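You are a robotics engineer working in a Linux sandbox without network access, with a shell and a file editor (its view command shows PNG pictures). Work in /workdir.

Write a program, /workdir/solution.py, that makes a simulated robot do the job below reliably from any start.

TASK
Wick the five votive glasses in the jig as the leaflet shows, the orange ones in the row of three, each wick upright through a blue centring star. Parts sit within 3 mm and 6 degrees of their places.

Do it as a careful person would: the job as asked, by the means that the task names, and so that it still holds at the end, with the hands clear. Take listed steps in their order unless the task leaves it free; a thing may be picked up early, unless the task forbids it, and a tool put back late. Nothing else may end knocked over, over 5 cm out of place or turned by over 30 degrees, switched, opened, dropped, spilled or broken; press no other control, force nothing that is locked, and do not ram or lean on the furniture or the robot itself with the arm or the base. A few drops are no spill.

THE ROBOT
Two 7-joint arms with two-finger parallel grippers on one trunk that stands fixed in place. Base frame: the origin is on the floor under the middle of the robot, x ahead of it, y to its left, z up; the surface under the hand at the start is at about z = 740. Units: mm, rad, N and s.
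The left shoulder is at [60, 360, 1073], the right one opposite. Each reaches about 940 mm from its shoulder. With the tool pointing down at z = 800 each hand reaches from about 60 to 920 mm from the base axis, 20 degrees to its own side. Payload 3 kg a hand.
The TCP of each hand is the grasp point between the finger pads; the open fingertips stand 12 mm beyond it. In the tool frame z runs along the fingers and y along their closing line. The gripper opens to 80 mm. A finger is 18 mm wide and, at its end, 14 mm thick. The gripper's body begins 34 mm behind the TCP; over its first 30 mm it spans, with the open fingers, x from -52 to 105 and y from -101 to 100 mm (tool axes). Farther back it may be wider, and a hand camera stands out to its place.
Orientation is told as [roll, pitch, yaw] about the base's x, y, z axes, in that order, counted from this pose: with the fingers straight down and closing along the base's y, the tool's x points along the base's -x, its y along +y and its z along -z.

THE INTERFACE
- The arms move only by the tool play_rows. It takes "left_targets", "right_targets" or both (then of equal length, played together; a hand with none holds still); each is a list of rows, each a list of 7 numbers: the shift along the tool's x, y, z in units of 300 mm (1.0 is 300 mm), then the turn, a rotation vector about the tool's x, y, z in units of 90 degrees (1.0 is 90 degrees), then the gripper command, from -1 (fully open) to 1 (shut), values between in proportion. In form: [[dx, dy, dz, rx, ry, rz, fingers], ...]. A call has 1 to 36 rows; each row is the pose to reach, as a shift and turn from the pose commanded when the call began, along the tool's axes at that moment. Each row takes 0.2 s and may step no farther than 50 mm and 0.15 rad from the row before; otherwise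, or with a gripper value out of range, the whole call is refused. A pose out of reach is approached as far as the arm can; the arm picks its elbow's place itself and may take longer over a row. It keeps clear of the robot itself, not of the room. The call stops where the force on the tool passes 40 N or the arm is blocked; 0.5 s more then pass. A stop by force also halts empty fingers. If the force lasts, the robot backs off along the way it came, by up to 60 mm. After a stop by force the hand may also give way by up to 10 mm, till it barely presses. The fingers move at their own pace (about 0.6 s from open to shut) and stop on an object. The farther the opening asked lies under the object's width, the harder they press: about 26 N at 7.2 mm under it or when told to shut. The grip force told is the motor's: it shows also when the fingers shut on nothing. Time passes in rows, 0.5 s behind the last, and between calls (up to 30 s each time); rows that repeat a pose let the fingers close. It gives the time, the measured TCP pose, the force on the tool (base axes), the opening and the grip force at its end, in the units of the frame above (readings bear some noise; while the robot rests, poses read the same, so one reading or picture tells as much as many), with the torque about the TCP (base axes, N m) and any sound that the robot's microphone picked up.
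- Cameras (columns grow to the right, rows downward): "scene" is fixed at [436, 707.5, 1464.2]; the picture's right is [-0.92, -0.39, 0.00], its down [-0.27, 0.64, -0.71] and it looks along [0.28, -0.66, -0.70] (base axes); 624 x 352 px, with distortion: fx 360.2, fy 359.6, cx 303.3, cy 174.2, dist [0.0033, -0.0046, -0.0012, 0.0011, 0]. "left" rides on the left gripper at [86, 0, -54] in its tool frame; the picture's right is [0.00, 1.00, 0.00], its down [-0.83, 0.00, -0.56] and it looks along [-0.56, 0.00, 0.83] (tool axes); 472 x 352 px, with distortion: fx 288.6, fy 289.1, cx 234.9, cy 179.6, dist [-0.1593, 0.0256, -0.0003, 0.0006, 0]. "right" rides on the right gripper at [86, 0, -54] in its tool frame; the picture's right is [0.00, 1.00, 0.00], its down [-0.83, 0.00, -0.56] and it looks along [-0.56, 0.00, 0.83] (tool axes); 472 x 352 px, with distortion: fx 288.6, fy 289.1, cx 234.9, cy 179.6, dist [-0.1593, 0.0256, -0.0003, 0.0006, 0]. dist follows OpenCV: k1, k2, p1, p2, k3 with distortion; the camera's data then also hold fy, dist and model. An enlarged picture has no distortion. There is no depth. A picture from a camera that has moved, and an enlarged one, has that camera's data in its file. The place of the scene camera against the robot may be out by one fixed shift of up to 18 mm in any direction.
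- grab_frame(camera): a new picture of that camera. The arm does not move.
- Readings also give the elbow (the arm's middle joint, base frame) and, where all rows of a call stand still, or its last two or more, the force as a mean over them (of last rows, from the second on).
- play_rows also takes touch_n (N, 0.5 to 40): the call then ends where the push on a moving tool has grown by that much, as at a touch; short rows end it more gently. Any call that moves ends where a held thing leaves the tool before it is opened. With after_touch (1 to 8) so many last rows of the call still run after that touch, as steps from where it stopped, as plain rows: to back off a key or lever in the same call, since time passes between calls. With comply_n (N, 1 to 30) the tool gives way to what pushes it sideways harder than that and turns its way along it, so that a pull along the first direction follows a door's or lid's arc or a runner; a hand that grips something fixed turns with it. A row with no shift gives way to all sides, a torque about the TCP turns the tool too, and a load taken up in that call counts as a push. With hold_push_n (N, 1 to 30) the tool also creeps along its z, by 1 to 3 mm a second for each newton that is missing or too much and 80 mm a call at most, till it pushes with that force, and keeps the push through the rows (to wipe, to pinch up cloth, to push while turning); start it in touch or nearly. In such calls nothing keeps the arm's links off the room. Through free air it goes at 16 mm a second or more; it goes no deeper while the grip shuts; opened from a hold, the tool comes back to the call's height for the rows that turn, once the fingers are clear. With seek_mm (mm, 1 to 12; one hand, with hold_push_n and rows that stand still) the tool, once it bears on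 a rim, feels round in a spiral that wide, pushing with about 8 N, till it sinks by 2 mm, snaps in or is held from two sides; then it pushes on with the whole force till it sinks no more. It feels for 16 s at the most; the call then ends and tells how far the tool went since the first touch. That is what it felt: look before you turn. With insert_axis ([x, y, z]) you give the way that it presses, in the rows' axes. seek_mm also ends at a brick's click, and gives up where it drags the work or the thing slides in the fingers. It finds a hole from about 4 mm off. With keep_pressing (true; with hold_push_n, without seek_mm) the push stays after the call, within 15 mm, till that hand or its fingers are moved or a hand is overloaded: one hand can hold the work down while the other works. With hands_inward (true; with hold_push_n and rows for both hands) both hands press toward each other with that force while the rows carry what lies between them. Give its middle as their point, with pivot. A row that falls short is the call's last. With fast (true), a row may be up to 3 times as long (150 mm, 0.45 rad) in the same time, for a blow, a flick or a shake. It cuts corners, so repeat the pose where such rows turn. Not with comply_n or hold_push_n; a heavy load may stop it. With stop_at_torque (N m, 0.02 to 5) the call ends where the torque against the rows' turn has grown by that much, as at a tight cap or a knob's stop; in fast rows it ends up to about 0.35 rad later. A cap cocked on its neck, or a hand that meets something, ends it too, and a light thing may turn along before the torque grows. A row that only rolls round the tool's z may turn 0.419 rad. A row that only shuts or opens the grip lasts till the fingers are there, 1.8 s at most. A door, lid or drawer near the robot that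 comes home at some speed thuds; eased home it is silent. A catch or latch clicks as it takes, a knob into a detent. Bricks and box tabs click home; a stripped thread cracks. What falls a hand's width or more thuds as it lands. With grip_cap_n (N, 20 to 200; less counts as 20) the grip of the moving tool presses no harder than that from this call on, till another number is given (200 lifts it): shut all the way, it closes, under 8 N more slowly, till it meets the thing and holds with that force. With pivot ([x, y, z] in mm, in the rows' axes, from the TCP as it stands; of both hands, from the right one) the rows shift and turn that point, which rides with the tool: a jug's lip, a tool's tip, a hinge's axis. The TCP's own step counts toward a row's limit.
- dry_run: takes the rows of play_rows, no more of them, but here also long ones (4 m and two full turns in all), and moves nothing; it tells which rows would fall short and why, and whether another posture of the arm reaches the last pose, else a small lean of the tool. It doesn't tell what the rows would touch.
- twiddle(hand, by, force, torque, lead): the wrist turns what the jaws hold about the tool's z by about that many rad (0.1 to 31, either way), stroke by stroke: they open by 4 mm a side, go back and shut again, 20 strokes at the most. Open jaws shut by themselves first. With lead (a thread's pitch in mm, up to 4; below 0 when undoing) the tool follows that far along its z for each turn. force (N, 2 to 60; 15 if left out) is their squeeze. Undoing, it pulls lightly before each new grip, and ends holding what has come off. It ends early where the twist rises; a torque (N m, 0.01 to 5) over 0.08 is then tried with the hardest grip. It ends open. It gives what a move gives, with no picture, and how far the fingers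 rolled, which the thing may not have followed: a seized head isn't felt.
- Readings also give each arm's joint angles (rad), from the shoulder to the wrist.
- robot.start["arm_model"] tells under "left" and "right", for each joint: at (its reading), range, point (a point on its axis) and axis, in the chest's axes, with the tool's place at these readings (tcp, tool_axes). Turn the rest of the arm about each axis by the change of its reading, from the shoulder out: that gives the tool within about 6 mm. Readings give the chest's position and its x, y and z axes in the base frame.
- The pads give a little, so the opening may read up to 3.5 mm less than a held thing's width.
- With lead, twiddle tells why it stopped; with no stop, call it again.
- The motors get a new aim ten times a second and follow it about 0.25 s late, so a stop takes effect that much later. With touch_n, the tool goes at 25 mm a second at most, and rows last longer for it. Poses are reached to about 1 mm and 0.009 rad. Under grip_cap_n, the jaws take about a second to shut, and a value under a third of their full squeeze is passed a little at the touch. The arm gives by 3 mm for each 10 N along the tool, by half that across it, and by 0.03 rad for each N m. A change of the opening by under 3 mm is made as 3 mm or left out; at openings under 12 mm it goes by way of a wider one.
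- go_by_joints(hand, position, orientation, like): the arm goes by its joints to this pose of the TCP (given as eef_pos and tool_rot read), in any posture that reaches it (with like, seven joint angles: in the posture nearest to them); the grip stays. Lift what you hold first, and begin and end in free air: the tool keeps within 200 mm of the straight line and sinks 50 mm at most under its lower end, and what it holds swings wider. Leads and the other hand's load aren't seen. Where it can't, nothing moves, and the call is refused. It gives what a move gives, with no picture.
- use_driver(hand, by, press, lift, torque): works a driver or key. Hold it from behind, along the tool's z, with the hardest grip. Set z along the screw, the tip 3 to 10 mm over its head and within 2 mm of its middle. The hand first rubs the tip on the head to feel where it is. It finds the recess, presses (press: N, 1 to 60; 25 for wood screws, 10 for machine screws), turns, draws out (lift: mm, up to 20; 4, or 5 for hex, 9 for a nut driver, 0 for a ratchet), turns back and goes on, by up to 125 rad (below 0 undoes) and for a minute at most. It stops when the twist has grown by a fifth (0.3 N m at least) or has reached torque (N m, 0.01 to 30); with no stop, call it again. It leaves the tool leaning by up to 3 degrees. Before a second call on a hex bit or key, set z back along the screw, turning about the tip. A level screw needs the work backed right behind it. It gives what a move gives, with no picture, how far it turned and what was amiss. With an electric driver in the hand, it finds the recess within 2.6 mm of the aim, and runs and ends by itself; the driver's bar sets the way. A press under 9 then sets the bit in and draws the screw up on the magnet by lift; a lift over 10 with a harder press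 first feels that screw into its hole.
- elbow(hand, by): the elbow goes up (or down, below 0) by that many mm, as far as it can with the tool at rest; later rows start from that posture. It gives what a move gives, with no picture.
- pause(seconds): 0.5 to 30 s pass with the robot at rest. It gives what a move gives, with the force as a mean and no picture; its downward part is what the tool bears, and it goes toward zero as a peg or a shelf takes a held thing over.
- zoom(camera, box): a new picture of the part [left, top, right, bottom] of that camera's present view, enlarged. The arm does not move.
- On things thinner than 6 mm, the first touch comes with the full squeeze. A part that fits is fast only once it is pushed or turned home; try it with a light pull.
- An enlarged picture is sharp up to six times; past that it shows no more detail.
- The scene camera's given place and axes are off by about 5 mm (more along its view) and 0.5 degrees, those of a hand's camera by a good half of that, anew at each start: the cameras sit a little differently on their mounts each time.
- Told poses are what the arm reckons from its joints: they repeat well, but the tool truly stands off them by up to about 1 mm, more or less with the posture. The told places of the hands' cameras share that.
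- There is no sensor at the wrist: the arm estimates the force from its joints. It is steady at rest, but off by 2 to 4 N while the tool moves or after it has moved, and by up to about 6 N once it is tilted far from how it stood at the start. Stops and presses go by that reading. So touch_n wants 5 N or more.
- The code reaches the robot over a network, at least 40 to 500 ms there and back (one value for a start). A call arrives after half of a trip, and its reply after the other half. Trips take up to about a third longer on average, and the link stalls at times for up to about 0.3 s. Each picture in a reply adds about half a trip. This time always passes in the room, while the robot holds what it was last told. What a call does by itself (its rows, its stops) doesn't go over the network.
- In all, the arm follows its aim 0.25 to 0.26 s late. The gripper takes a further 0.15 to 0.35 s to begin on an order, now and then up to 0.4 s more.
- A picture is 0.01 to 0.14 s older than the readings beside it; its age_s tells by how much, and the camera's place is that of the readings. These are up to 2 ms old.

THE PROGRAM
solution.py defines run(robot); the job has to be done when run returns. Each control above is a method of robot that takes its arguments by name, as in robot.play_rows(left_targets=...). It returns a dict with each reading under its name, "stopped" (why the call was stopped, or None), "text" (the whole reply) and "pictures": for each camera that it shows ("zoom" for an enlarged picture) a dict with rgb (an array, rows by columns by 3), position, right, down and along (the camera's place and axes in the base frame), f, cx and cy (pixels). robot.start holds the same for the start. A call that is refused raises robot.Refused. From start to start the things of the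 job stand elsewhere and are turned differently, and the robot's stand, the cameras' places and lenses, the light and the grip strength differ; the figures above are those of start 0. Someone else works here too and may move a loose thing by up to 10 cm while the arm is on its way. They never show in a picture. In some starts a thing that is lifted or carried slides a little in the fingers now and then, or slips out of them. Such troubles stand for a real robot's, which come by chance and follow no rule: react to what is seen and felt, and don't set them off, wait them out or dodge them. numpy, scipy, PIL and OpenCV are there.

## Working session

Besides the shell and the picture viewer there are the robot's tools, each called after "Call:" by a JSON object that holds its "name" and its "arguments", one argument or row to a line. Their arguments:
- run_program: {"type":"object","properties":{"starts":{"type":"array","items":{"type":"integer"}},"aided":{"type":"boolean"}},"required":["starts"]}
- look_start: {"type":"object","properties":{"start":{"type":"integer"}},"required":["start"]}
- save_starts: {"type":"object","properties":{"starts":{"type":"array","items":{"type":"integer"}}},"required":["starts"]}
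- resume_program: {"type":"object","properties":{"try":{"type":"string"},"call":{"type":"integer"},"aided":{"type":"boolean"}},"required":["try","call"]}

Start 0 reads:
t: 0.0
left_eef_pos: [527.1, 101.5, 1070.7]
left_tool_rot: [0.0, 0.0, 0.0]
left_ft_force: [0.0, 0.0, 0.0]
left_torque: [0.0, 0.0, 0.0]
left_width: 80.2
left_gripper_force: 0.0
left_joint angles: [0.384, -0.038, 0.12, 2.115, 0.005, 1.065, 0.501]
left_elbow: [121.0, 324.9, 1392.0]
right_eef_pos: [520.5, -317.0, 1041.9]
right_tool_rot: [0.0, 0.0, 0.0]
right_ft_force: [0.0, 0.0, 0.0]
right_torque: [0.0, 0.0, 0.0]
right_width: 80.2
right_gripper_force: 0.0
right_joint angles: [0.019, -0.22, 0.072, 2.395, 0.019, 0.967, 0.079]
right_elbow: [71.1, -353.9, 1399.0]
chest position: [-0.1, -0.0, 1073.1]
chest axes: [[1.0, 0.0, 0.0], [0.0, 1.0, 0.0], [0.0, 0.0, 1.0]]
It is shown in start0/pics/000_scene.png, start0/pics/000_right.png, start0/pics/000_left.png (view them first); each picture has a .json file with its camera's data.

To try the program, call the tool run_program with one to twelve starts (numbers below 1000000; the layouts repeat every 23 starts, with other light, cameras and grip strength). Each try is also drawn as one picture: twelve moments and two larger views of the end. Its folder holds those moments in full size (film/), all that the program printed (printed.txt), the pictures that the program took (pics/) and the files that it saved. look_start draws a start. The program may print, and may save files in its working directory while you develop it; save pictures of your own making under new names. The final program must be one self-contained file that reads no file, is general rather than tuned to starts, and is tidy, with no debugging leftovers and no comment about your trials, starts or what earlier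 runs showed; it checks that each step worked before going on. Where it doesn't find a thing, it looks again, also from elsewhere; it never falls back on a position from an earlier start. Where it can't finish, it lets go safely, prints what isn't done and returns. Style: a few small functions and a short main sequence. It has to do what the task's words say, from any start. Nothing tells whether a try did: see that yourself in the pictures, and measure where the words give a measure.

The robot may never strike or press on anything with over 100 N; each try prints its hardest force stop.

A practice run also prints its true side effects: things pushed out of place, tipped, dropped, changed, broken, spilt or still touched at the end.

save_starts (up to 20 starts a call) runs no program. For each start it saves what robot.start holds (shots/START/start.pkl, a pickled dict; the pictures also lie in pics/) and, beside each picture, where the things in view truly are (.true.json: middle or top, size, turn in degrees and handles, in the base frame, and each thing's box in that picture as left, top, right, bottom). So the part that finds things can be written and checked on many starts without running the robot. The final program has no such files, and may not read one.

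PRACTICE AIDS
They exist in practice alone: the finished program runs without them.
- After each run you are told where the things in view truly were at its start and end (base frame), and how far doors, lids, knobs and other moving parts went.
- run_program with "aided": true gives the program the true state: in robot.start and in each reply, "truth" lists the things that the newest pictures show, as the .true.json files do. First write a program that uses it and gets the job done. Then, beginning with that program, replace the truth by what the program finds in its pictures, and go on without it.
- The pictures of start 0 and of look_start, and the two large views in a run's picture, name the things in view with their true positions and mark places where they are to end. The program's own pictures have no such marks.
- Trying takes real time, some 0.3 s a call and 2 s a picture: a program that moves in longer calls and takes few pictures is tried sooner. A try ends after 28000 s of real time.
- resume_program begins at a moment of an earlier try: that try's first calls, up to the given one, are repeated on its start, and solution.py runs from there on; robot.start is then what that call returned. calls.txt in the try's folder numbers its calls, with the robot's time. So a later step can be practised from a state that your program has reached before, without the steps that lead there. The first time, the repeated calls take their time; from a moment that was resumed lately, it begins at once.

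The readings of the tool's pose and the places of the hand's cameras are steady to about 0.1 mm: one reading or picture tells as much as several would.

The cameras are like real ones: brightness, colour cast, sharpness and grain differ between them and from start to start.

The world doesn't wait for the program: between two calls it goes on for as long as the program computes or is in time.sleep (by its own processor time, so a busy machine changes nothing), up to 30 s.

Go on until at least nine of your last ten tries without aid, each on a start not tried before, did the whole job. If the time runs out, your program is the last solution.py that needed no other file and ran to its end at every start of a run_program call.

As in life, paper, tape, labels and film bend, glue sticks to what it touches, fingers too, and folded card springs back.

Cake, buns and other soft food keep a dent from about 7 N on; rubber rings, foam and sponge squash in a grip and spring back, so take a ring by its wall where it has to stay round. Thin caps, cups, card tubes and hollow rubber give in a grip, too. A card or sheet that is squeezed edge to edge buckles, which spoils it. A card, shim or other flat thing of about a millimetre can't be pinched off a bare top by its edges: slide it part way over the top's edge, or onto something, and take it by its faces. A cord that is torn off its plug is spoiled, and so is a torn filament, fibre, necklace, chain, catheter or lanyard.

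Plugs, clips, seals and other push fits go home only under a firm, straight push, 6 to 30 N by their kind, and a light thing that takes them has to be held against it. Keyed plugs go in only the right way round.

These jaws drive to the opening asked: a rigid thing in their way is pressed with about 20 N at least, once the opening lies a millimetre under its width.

```bash
cd /workdir; ls -laR . | head -60; for f in start0/pics/*.json; do echo $f; cat $f; echo; done; nproc; free -g; python3 -c "import cv2, scipy, numpy; print(cv2.__version__, scipy.__version__, numpy.__version__)"
```

```text
.:
total 16
drwxr-xr-x  4 agent agent 4096 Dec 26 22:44 .
drwxr-xr-x 22 root  root  4096 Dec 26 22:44 ..
drwxr-xr-x  2 agent agent 4096 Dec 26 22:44 pics
drwxr-xr-x  3 agent agent 4096 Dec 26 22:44 start0

./pics:
total 8
drwxr-xr-x 2 agent agent 4096 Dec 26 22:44 .
drwxr-xr-x 4 agent agent 4096 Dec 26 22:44 ..

./start0:
total 12
drwxr-xr-x 3 agent agent 4096 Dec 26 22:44 .
drwxr-xr-x 4 agent agent 4096 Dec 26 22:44 ..
drwxr-xr-x 2 agent agent 4096 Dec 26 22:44 pics

./start0/pics:
total 840
drwxr-xr-x 2 agent agent   4096 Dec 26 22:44 .
drwxr-xr-x 3 agent agent   4096 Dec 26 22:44 ..
-rw-r--r-- 1 agent agent    268 Jan  1  1970 000_left.json
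-rw-r--r-- 1 agent agent 240490 Jan  1  1970 000_left.png
-rw-r--r-- 1 agent agent    274 Jan  1  1970 000_right.json
-rw-r--r-- 1 agent agent 222146 Jan  1  1970 000_right.png
-rw-r--r-- 1 agent agent    273 Jan  1  1970 000_scene.json
-rw-r--r-- 1 agent agent 371919 Jan  1  1970 000_scene.png
start0/pics/000_left.json
{"position": [440.7, 101.2, 1125.5], "right": [0.0005, 1.0, 0.0009], "down": [0.8271, -0.001, 0.562], "along": [0.562, 0.0004, -0.8271], "f": 288.6, "cx": 234.9, "cy": 179.6, "fy": 289.1, "dist": [-0.1593, 0.0256, -0.0003, 0.0006, 0], "model": "radial", "age_s": 0.12}
start0/pics/000_right.json
{"position": [434.1, -317.2, 1095.8], "right": [0.0014, 1.0, 0.0005], "down": [0.8267, -0.0014, 0.5627], "along": [0.5627, -0.0004, -0.8267], "f": 288.6, "cx": 234.9, "cy": 179.6, "fy": 289.1, "dist": [-0.1593, 0.0256, -0.0003, 0.0006, 0], "model": "radial", "age_s": 0.088}
start0/pics/000_scene.json
{"position": [436.0, 707.5, 1464.2], "right": [-0.9205, -0.3908, 0.0], "down": [-0.2736, 0.6443, -0.7142], "along": [0.2791, -0.6574, -0.7], "f": 360.2, "cx": 303.3, "cy": 174.2, "fy": 359.6, "dist": [0.0033, -0.0046, -0.0012, 0.0011, 0], "model": "radial", "age_s": 0.109}
2
               total        used        free      shared  buff/cache   available
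Mem:               3           0           3           0           0           3
Swap:              0           0           0
4.12.0 1.16.1 2.3.5
```

View /workdir/start0/pics/000_scene.png

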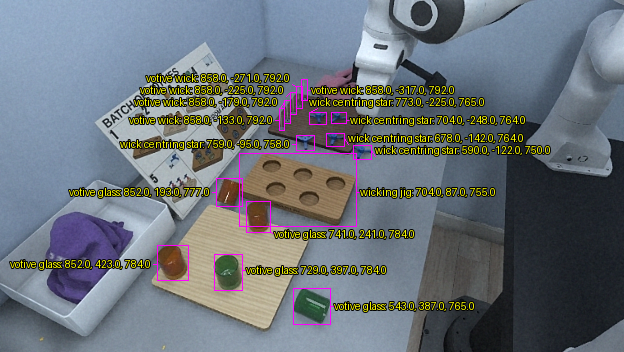

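View /workdir/start0/pics/000_right.png

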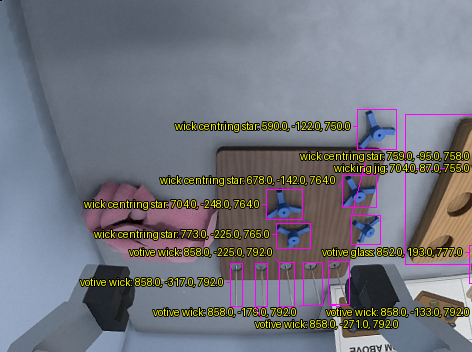

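View /workdir/start0/pics/000_left.png

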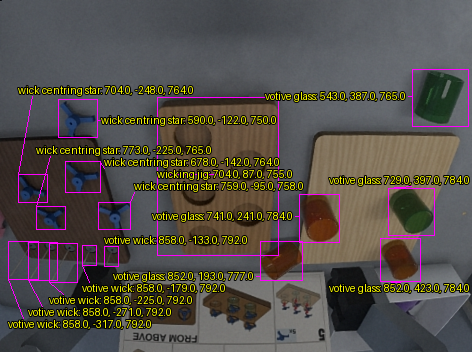

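Call:
{"name": "save_starts", "arguments": {
  "starts": [0,1,2,3,4,5,6,7,8,9,10,11,12,13,14,15,16,17,18,19]
}}

```text
shots/0: start.pkl, pics/000_scene.true.json, pics/000_right.true.json, pics/000_left.true.json
shots/1: start.pkl, pics/000_scene.true.json, pics/000_right.true.json, pics/000_left.true.json
shots/2: start.pkl, pics/000_scene.true.json, pics/000_right.true.json, pics/000_left.true.json
shots/3: start.pkl, pics/000_scene.true.json, pics/000_right.true.json, pics/000_left.true.json
shots/4: start.pkl, pics/000_scene.true.json, pics/000_right.true.json, pics/000_left.true.json
shots/5: start.pkl, pics/000_scene.true.json, pics/000_right.true.json, pics/000_left.true.json
shots/6: start.pkl, pics/000_scene.true.json, pics/000_right.true.json, pics/000_left.true.json
shots/7: start.pkl, pics/000_scene.true.json, pics/000_right.true.json, pics/000_left.true.json
shots/8: start.pkl, pics/000_scene.true.json, pics/000_right.true.json, pics/000_left.true.json
shots/9: start.pkl, pics/000_scene.true.json, pics/000_right.true.json, pics/000_left.true.json
shots/10: start.pkl, pics/000_scene.true.json, pics/000_right.true.json, pics/000_left.true.json
shots/11: start.pkl, pics/000_scene.true.json, pics/000_right.true.json, pics/000_left.true.json
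shots/12: start.pkl, pics/000_scene.true.json, pics/000_right.true.json, pics/000_left.true.json
shots/13: start.pkl, pics/000_scene.true.json, pics/000_right.true.json, pics/000_left.true.json
shots/14: start.pkl, pics/000_scene.true.json, pics/000_right.true.json, pics/000_left.true.json
shots/15: start.pkl, pics/000_scene.true.json, pics/000_right.true.json, pics/000_left.true.json
shots/16: start.pkl, pics/000_scene.true.json, pics/000_right.true.json, pics/000_left.true.json
shots/17: start.pkl, pics/000_scene.true.json, pics/000_right.true.json, pics/000_left.true.json
shots/18: start.pkl, pics/000_scene.true.json, pics/000_right.true.json, pics/000_left.true.json
shots/19: start.pkl, pics/000_scene.true.json, pics/000_right.true.json, pics/000_left.true.json
```

```bash
cd /workdir; cat > solution.py <<'EOF'
def run(robot):
    print({k:v for k,v in robot.start.items() if k not in ('pictures',)})
    r = robot.zoom(camera="scene", box=[90,35,270,225])
    print(r['text'])
    print({k:v for k,v in r['pictures']['zoom'].items() if k!='rgb'}, r['pictures']['zoom']['rgb'].shape)
    robot.zoom(camera="scene", box=[90,70,190,170])
    robot.zoom(camera="scene", box=[150,35,250,135])
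    robot.zoom(camera="scene", box=[130,120,230,220])
    robot.zoom(camera="scene", box=[180,80,280,180])
    robot.zoom(camera="left", box=[140,250,340,352])
    robot.zoom(camera="left", box=[0,90,140,290])
    robot.zoom(camera="left", box=[140,90,340,290])
    robot.zoom(camera="left", box=[290,60,472,290])
    robot.zoom(camera="right", box=[220,230,350,330])
    robot.zoom(camera="right", box=[320,100,400,250])
EOF
```

```text
(no output)
```

Call:
{"name": "run_program", "arguments": {
  "starts": [0],
  "aided": true
}}

```text
start 0: the program ran to its end; ended at 2 s after 11 calls; force stops 0; side effects: none; picture: runs/002_start0/film.png
truly, at the start (base frame, mm): wicking jig middle [704.0, 87.0, 755.0], turned -178.0 degrees; votive glass middle [852.0, 193.0, 777.0], turned 133.0 degrees; votive wick middle [858.0, -133.0, 792.0], turned 90.0 degrees; wick centring star middle [759.0, -95.0, 758.0], turned 26.0 degrees; votive glass middle [852.0, 423.0, 784.0], turned -162.0 degrees; votive wick middle [858.0, -179.0, 792.0], turned 90.0 degrees; wick centring star middle [773.0, -225.0, 765.0], turned -90.0 degrees; votive glass middle [741.0, 241.0, 784.0], turned 93.0 degrees; votive wick middle [858.0, -225.0, 792.0], turned 90.0 degrees; wick centring star middle [704.0, -248.0, 764.0], turned 105.0 degrees; votive glass middle [729.0, 397.0, 784.0], turned 180.0 degrees; votive wick middle [858.0, -271.0, 792.0], turned 90.0 degrees; wick centring star middle [678.0, -142.0, 764.0], turned 126.0 degrees; votive glass middle [543.0, 387.0, 765.0], turned 87.0 degrees; votive wick middle [858.0, -317.0, 792.0], turned 90.0 degrees; wick centring star middle [590.0, -122.0, 750.0], turned -1.0 degrees
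truly, at the end (base frame, mm): wicking jig middle [704.0, 87.0, 755.0], turned -178.0 degrees; votive glass middle [852.0, 193.0, 777.0], turned 133.0 degrees; votive wick middle [858.0, -133.0, 792.0], turned 90.0 degrees; wick centring star middle [759.0, -95.0, 758.0], turned 26.0 degrees; votive glass middle [852.0, 423.0, 784.0], turned -162.0 degrees; votive wick middle [858.0, -179.0, 792.0], turned 90.0 degrees; wick centring star middle [773.0, -225.0, 765.0], turned -90.0 degrees; votive glass middle [741.0, 241.0, 784.0], turned 93.0 degrees; votive wick middle [858.0, -225.0, 792.0], turned 90.0 degrees; wick centring star middle [704.0, -248.0, 764.0], turned 105.0 degrees; votive glass middle [729.0, 397.0, 784.0], turned 180.0 degrees; votive wick middle [858.0, -271.0, 792.0], turned 90.0 degrees; wick centring star middle [678.0, -142.0, 764.0], turned 126.0 degrees; votive glass middle [543.0, 387.0, 765.0], turned 87.0 degrees; votive wick middle [858.0, -317.0, 792.0], turned 90.0 degrees; wick centring star middle [590.0, -122.0, 750.0], turned -1.0 degrees
.0], 'size': [20.0, 20.0, 82.0], 'yaw': 90.0, 'tilt': 0, 'foot_top_z': [751.0, 833.0]}, {'name': 'wick centring star', 'centre': [678.0, -142.0, 764.0], 'size': [54.0, 47.0, 21.0], 'yaw': 126.0, 'tilt': 0, 'foot_top_z': [754.0, 775.0]}, {'name': 'votive glass', 'centre': [543.0, 387.0, 765.0], 'size': [50.0, 50.0, 60.0], 'yaw': 87.0, 'tilt': 90, 'foot_top_z': [736.0, 793.0]}, {'name': 'votive wick', 'centre': [858.0, -317.0, 792.0], 'size': [20.0, 20.0, 82.0], 'yaw': 90.0, 'tilt': 0, 'foot_top_z': [751.0, 833.0]}, {'name': 'wick centring star', 'centre': [590.0, -122.0, 750.0], 'size': [54.0, 47.0, 21.0], 'yaw': -1.0, 'tilt': 0, 'foot_top_z': [740.0, 761.0]}], 'arm_model': {'left': {'at': [0.38467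, -0.0391, 0.11956, 2.11604, 0.00524, 1.06552, 0.50161], 'range': [[-2.86234, 2.86234], [-1.72788, 1.72788], [-2.86234, 2.86234], [0.10472, 3.03687], [-2.86234, 2.86234], [-0.57596, 3.12414], [-3.64774, 2.07694]], 'point': [[60.0, 360.0, 0.0], [60.0, 360.0, 0.0], [48.5, 364.6, 315.8], [120.7, 324.8, 319.0], [450.0, 143.7, 204.9], [450.0, 143.7, 204.9], [527.1, 101.4, 97.8]], 'axis': [[0.0, 0.0, -1.0], [0.3753, 0.9269, 0.0], [0.0363, -0.0147, -0.9992], [0.4831, 0.8755, 0.0047], [-0.7668, 0.4205, 0.485], [0.4809, 0.8768, 0.0], [0.0008, -0.0005, 1.0]], 'slides': [False, False, False, False, False, False, False], 'tcp': [527.0, 101.5, -2.2], 'tool_axes': [[-1.0, 0.0, 0.0008], [0.0, 1.0, 0.0005], [-0.0008, 0.0005, -1.0]]}, 'right': {'at': [0.0185, -0.22026, 0.07226, 2.39529, 0.01937, 0.96621, 0.07871], 'range': [[-2.86234, 2.86234], [-1.72788, 1.72788], [-2.86234, 2.86234], [0.10472, 3.03687], [-2.86234, 2.86234], [-0.57596, 3.12414], [-3.64774, 2.07694]], 'point': [[60.0, -360.0, 0.0], [60.0, -360.0, 0.0], [-9.1, -361.3, 308.4], [71.1, -353.8, 326.3], [432.7, -323.9, 175.9], [432.7, -323.9, 175.9], [520.4, -317.1, 68.9]], 'axis': [[0.0, 0.0, 1.0], [-0.0185, 0.9998, 0.0], [-0.2185, -0.004, 0.9758], [-0.0889, 0.9959, -0.0158], [0.8202, 0.0642, -0.5684], [-0.0779, 0.997, 0.0002], [0.0001, 0.0002, -1.0]], 'slides': [False, False, False, False, False, False, False], 'tcp': [520.5, -317.0, -31.1], 'tool_axes': [[-1.0, 0.0008, -0.0001], [0.0008, 1.0, 0.0002], [0.0001, 0.0002, -1.0]]}}}
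1.84 times; it has an f, cx and cy of its own
{'position': array([ 436. ,  707.5, 1464.2]), 'right': array([-0.9205, -0.3908,  0.    ]), 'down': array([-0.2736,  0.6443, -0.7142]), 'along': array([ 0.2791, -0.6574, -0.7   ]), 'f': 663.0, 'cx': 539.2, 'cy': 256.1, 'age_s': 0.103} (350, 624, 3)
```

```bash
cd /workdir; ls -R runs | head -50; cat runs/002_start0/calls.txt; head -c 3000 runs/002_start0/printed.txt; echo; cat shots/0/pics/000_scene.true.json
```

```text
runs:
002_start0

runs/002_start0:
calls.txt
film
film.png
pics
printed.txt
solution.py

runs/002_start0/film:
00_0s.png
01_0s.png
02_0s.png
03_0s.png
04_0s.png
05_0s.png
06_2s.png
07_2s.png
08_2s.png
09_2s.png
10_2s.png
11_2s.png

runs/002_start0/pics:
000_left.json
000_left.png
000_right.json
000_right.png
000_scene.json
000_scene.png
001_zoom.json
001_zoom.png
002_zoom.json
002_zoom.png
003_zoom.json
003_zoom.png
004_zoom.json
004_zoom.png
005_zoom.json
005_zoom.png
006_zoom.json
006_zoom.png
007_zoom.json
007_zoom.png
008_zoom.json
008_zoom.png
009_zoom.json
009_zoom.png
1 0.1 s zoom
2 0.2 s zoom
3 0.3 s zoom
4 0.5 s zoom
5 0.6 s zoom
6 0.8 s zoom
7 0.9 s zoom
8 1.1 s zoom
9 1.2 s zoom
10 1.3 s zoom
11 1.5 s zoom
{'stopped': None, 'text': 't: 0.0\nleft_eef_pos: [527.1, 101.5, 1070.7]\nleft_tool_rot: [0.0, 0.0, 0.0]\nleft_ft_force: [0.0, 0.0, 0.0]\nleft_torque: [0.0, 0.0, 0.0]\nleft_width: 80.2\nleft_gripper_force: 0.0\nleft_joint angles: [0.384, -0.038, 0.12, 2.115, 0.005, 1.065, 0.501]\nleft_elbow: [121.0, 324.9, 1392.0]\nright_eef_pos: [520.5, -317.0, 1041.9]\nright_tool_rot: [0.0, 0.0, 0.0]\nright_ft_force: [0.0, 0.0, 0.0]\nright_torque: [0.0, 0.0, 0.0]\nright_width: 80.2\nright_gripper_force: 0.0\nright_joint angles: [0.019, -0.22, 0.072, 2.395, 0.019, 0.967, 0.079]\nright_elbow: [71.1, -353.9, 1399.0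]\nchest position: [-0.1, -0.0, 1073.1]\nchest axes: [[1.0, 0.0, 0.0], [0.0, 1.0, 0.0], [0.0, 0.0, 1.0]]', 't': 0.0, 'left_eef_pos': [527.1, 101.5, 1070.7], 'left_tool_rot': [0.0, 0.0, 0.0], 'left_ft_force': [0.0, 0.0, 0.0], 'left_torque': [0.0, 0.0, 0.0], 'left_width': 80.2, 'left_gripper_force': 0.0, 'left_joint angles': [0.384, -0.038, 0.12, 2.115, 0.005, 1.065, 0.501], 'left_elbow': [121.0, 324.9, 1392.0], 'right_eef_pos': [520.5, -317.0, 1041.9], 'right_tool_rot': [0.0, 0.0, 0.0], 'right_ft_force': [0.0, 0.0, 0.0], 'right_torque': [0.0, 0.0, 0.0], 'right_width': 80.2, 'right_gripper_force': 0.0, 'right_joint angles': [0.019, -0.22, 0.072, 2.395, 0.019, 0.967, 0.079], 'right_elbow': [71.1, -353.9, 1399.0], 'chest position': [-0.1, -0.0, 1073.1], 'chest axes': [[1.0, 0.0, 0.0], [0.0, 1.0, 0.0], [0.0, 0.0, 1.0]], 'truth': [{'name': 'wicking jig', 'centre': [704.0, 87.0, 755.0], 'size': [280.0, 160.0, 30.0], 'yaw': -178.0, 'tilt': 0, 'foot_top_z': [740.0, 770.0]}, {'name': 'votive glass', 'centre': [852.0, 193.0, 777.0], 'size': [50.0, 50.0, 60.0], 'yaw': 133.0, 'tilt': 54, 'foot_top_z': [732.0, 821.0]}, {'name': 'votive wick', 'centre': [858.0, -133.0, 792.0], 'size': [20.0, 20.0, 82.0], 'yaw': 90.0, 'tilt': 0, 'foot_top_z': [751.0, 833.0]}, {'name': 'wick centring star', 'centre': [759.0, -95.0, 758.0], 'size': [54.0, 47.0, 21.0], 'yaw': 26.0, 'tilt': 20, 'foot_top_z': [739.0, 776.0]}, {'name': 'votive glass', 'centre': [852.0, 423.0, 784.0], 'size': [50.0, 50.0, 60.0], 'yaw': -162.0, 'tilt': 0, 'foot_top_z': [754.0, 814.0]}, {'name': 'votive wick', 'centre': [858.0, -179.0, 792.0], 'size': [20.0, 20.0, 82.0], 'yaw': 90.0, 'tilt': 0, 'foot_top_z': [751.0, 833.0]}, {'name': 'wick centring star', 'centre': [773.0, -225.0, 765.0], 'size': [54.0, 47.0, 21.0], 'yaw': -90.0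, 'tilt': 0, 'foot_top_z': [754.0, 775.0]}, {'name': 'votive glass', 'centre': [741.0, 241.0, 784.0], 'size': [50.0, 50.0, 60.0], 'yaw': 93.0, 'tilt': 0, 'foot_top_z': [754.0, 814.0]}, {'name': 'votive wick', 'centre': [858.0, -225.0, 792.0], 'size': [20.0, 20.0, 82.0], 'yaw': 90.0, 'tilt': 0, 'foot_top_z': [751.0, 833.0]}, {'name': 'wick centring star', 'centre': [704.0, -248.0, 764.0], 'size': [54.0, 47.0, 21.0], 'yaw': 105.0, 'tilt': 0, 'foot_top_z': [754.0, 775.0]}, {'name': 'votive glass', 'centre': [729.0, 397.0, 784.0], 'size': [50.0, 50.0, 60.0], 'yaw': 180.0, 'tilt': 0, 'foot_top_
{"time_s": 0.0, "things": [{"name": "wicking jig", "centre": [704.0, 87.0, 755.0], "size": [280.0, 160.0, 30.0], "yaw": -178.0, "tilt": 0, "foot_top_z": [740.0, 770.0], "box": [239, 153, 356, 226]}, {"name": "votive glass", "centre": [852.0, 193.0, 777.0], "size": [50.0, 50.0, 60.0], "yaw": 133.0, "tilt": 54, "foot_top_z": [732.0, 821.0], "box": [216, 178, 242, 206]}, {"name": "votive wick", "centre": [858.0, -133.0, 792.0], "size": [20.0, 20.0, 82.0], "yaw": 90.0, "tilt": 0, "foot_top_z": [751.0, 833.0], "box": [279, 108, 284, 130]}, {"name": "wick centring star", "centre": [759.0, -95.0, 758.0], "size": [54.0, 47.0, 21.0], "yaw": 26.0, "tilt": 20, "foot_top_z": [739.0, 776.0], "box": [296, 135, 314, 150]}, {"name": "votive glass", "centre": [852.0, 423.0, 784.0], "size": [50.0, 50.0, 60.0], "yaw": -162.0, "tilt": 0, "foot_top_z": [754.0, 814.0], "box": [157, 245, 188, 280]}, {"name": "votive wick", "centre": [858.0, -179.0, 792.0], "size": [20.0, 20.0, 82.0], "yaw": 90.0, "tilt": 0, "foot_top_z": [751.0, 833.0], "box": [284, 100, 290, 123]}, {"name": "wick centring star", "centre": [773.0, -225.0, 765.0], "size": [54.0, 47.0, 21.0], "yaw": -90.0, "tilt": 0, "foot_top_z": [754.0, 775.0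], "box": [309, 112, 326, 124]}, {"name": "votive glass", "centre": [741.0, 241.0, 784.0], "size": [50.0, 50.0, 60.0], "yaw": 93.0, "tilt": 0, "foot_top_z": [754.0, 814.0], "box": [246, 201, 270, 232]}, {"name": "votive wick", "centre": [858.0, -225.0, 792.0], "size": [20.0, 20.0, 82.0], "yaw": 90.0, "tilt": 0, "foot_top_z": [751.0, 833.0], "box": [290, 92, 296, 114]}, {"name": "wick centring star", "centre": [704.0, -248.0, 764.0], "size": [54.0, 47.0, 21.0], "yaw": 105.0, "tilt": 0, "foot_top_z": [754.0, 775.0], "box": [331, 112, 346, 123]}, {"name": "votive glass", "centre": [729.0, 397.0, 784.0], "size": [50.0, 50.0, 60.0], "yaw": 180.0, "tilt": 0, "foot_top_z": [754.0, 814.0], "box": [214, 254, 242, 290]}, {"name": "votive wick", "centre": [858.0, -271.0, 792.0], "size": [20.0, 20.0, 82.0], "yaw": 90.0, "tilt": 0, "foot_top_z": [751.0, 833.0], "box": [296, 86, 302, 108]}, {"name": "wick centring star", "centre": [678.0, -142.0, 764.0], "size": [54.0, 47.0, 21.0], "yaw": 126.0, "tilt": 0, "foot_top_z": [754.0, 775.0], "box": [326, 133, 344, 146]}, {"name": "votive glass", "centre": [543.0, 387.0, 765.0], "size": [50.0, 50.0, 60.0], "yaw": 87.0, "tilt": 90, "foot_top_z": [736.0, 793.0], "box": [293, 288, 330, 324]}, {"name": "votive wick", "centre": [858.0, -317.0, 792.0], "size": [20.0, 20.0, 82.0], "yaw": 90.0, "tilt": 0, "foot_top_z": [751.0, 833.0], "box": [301, 79, 307, 100]}, {"name": "wick centring star", "centre": [590.0, -122.0, 750.0], "size": [54.0, 47.0, 21.0], "yaw": -1.0, "tilt": 0, "foot_top_z": [740.0, 761.0], "box": [353, 145, 371, 159]}]}
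```

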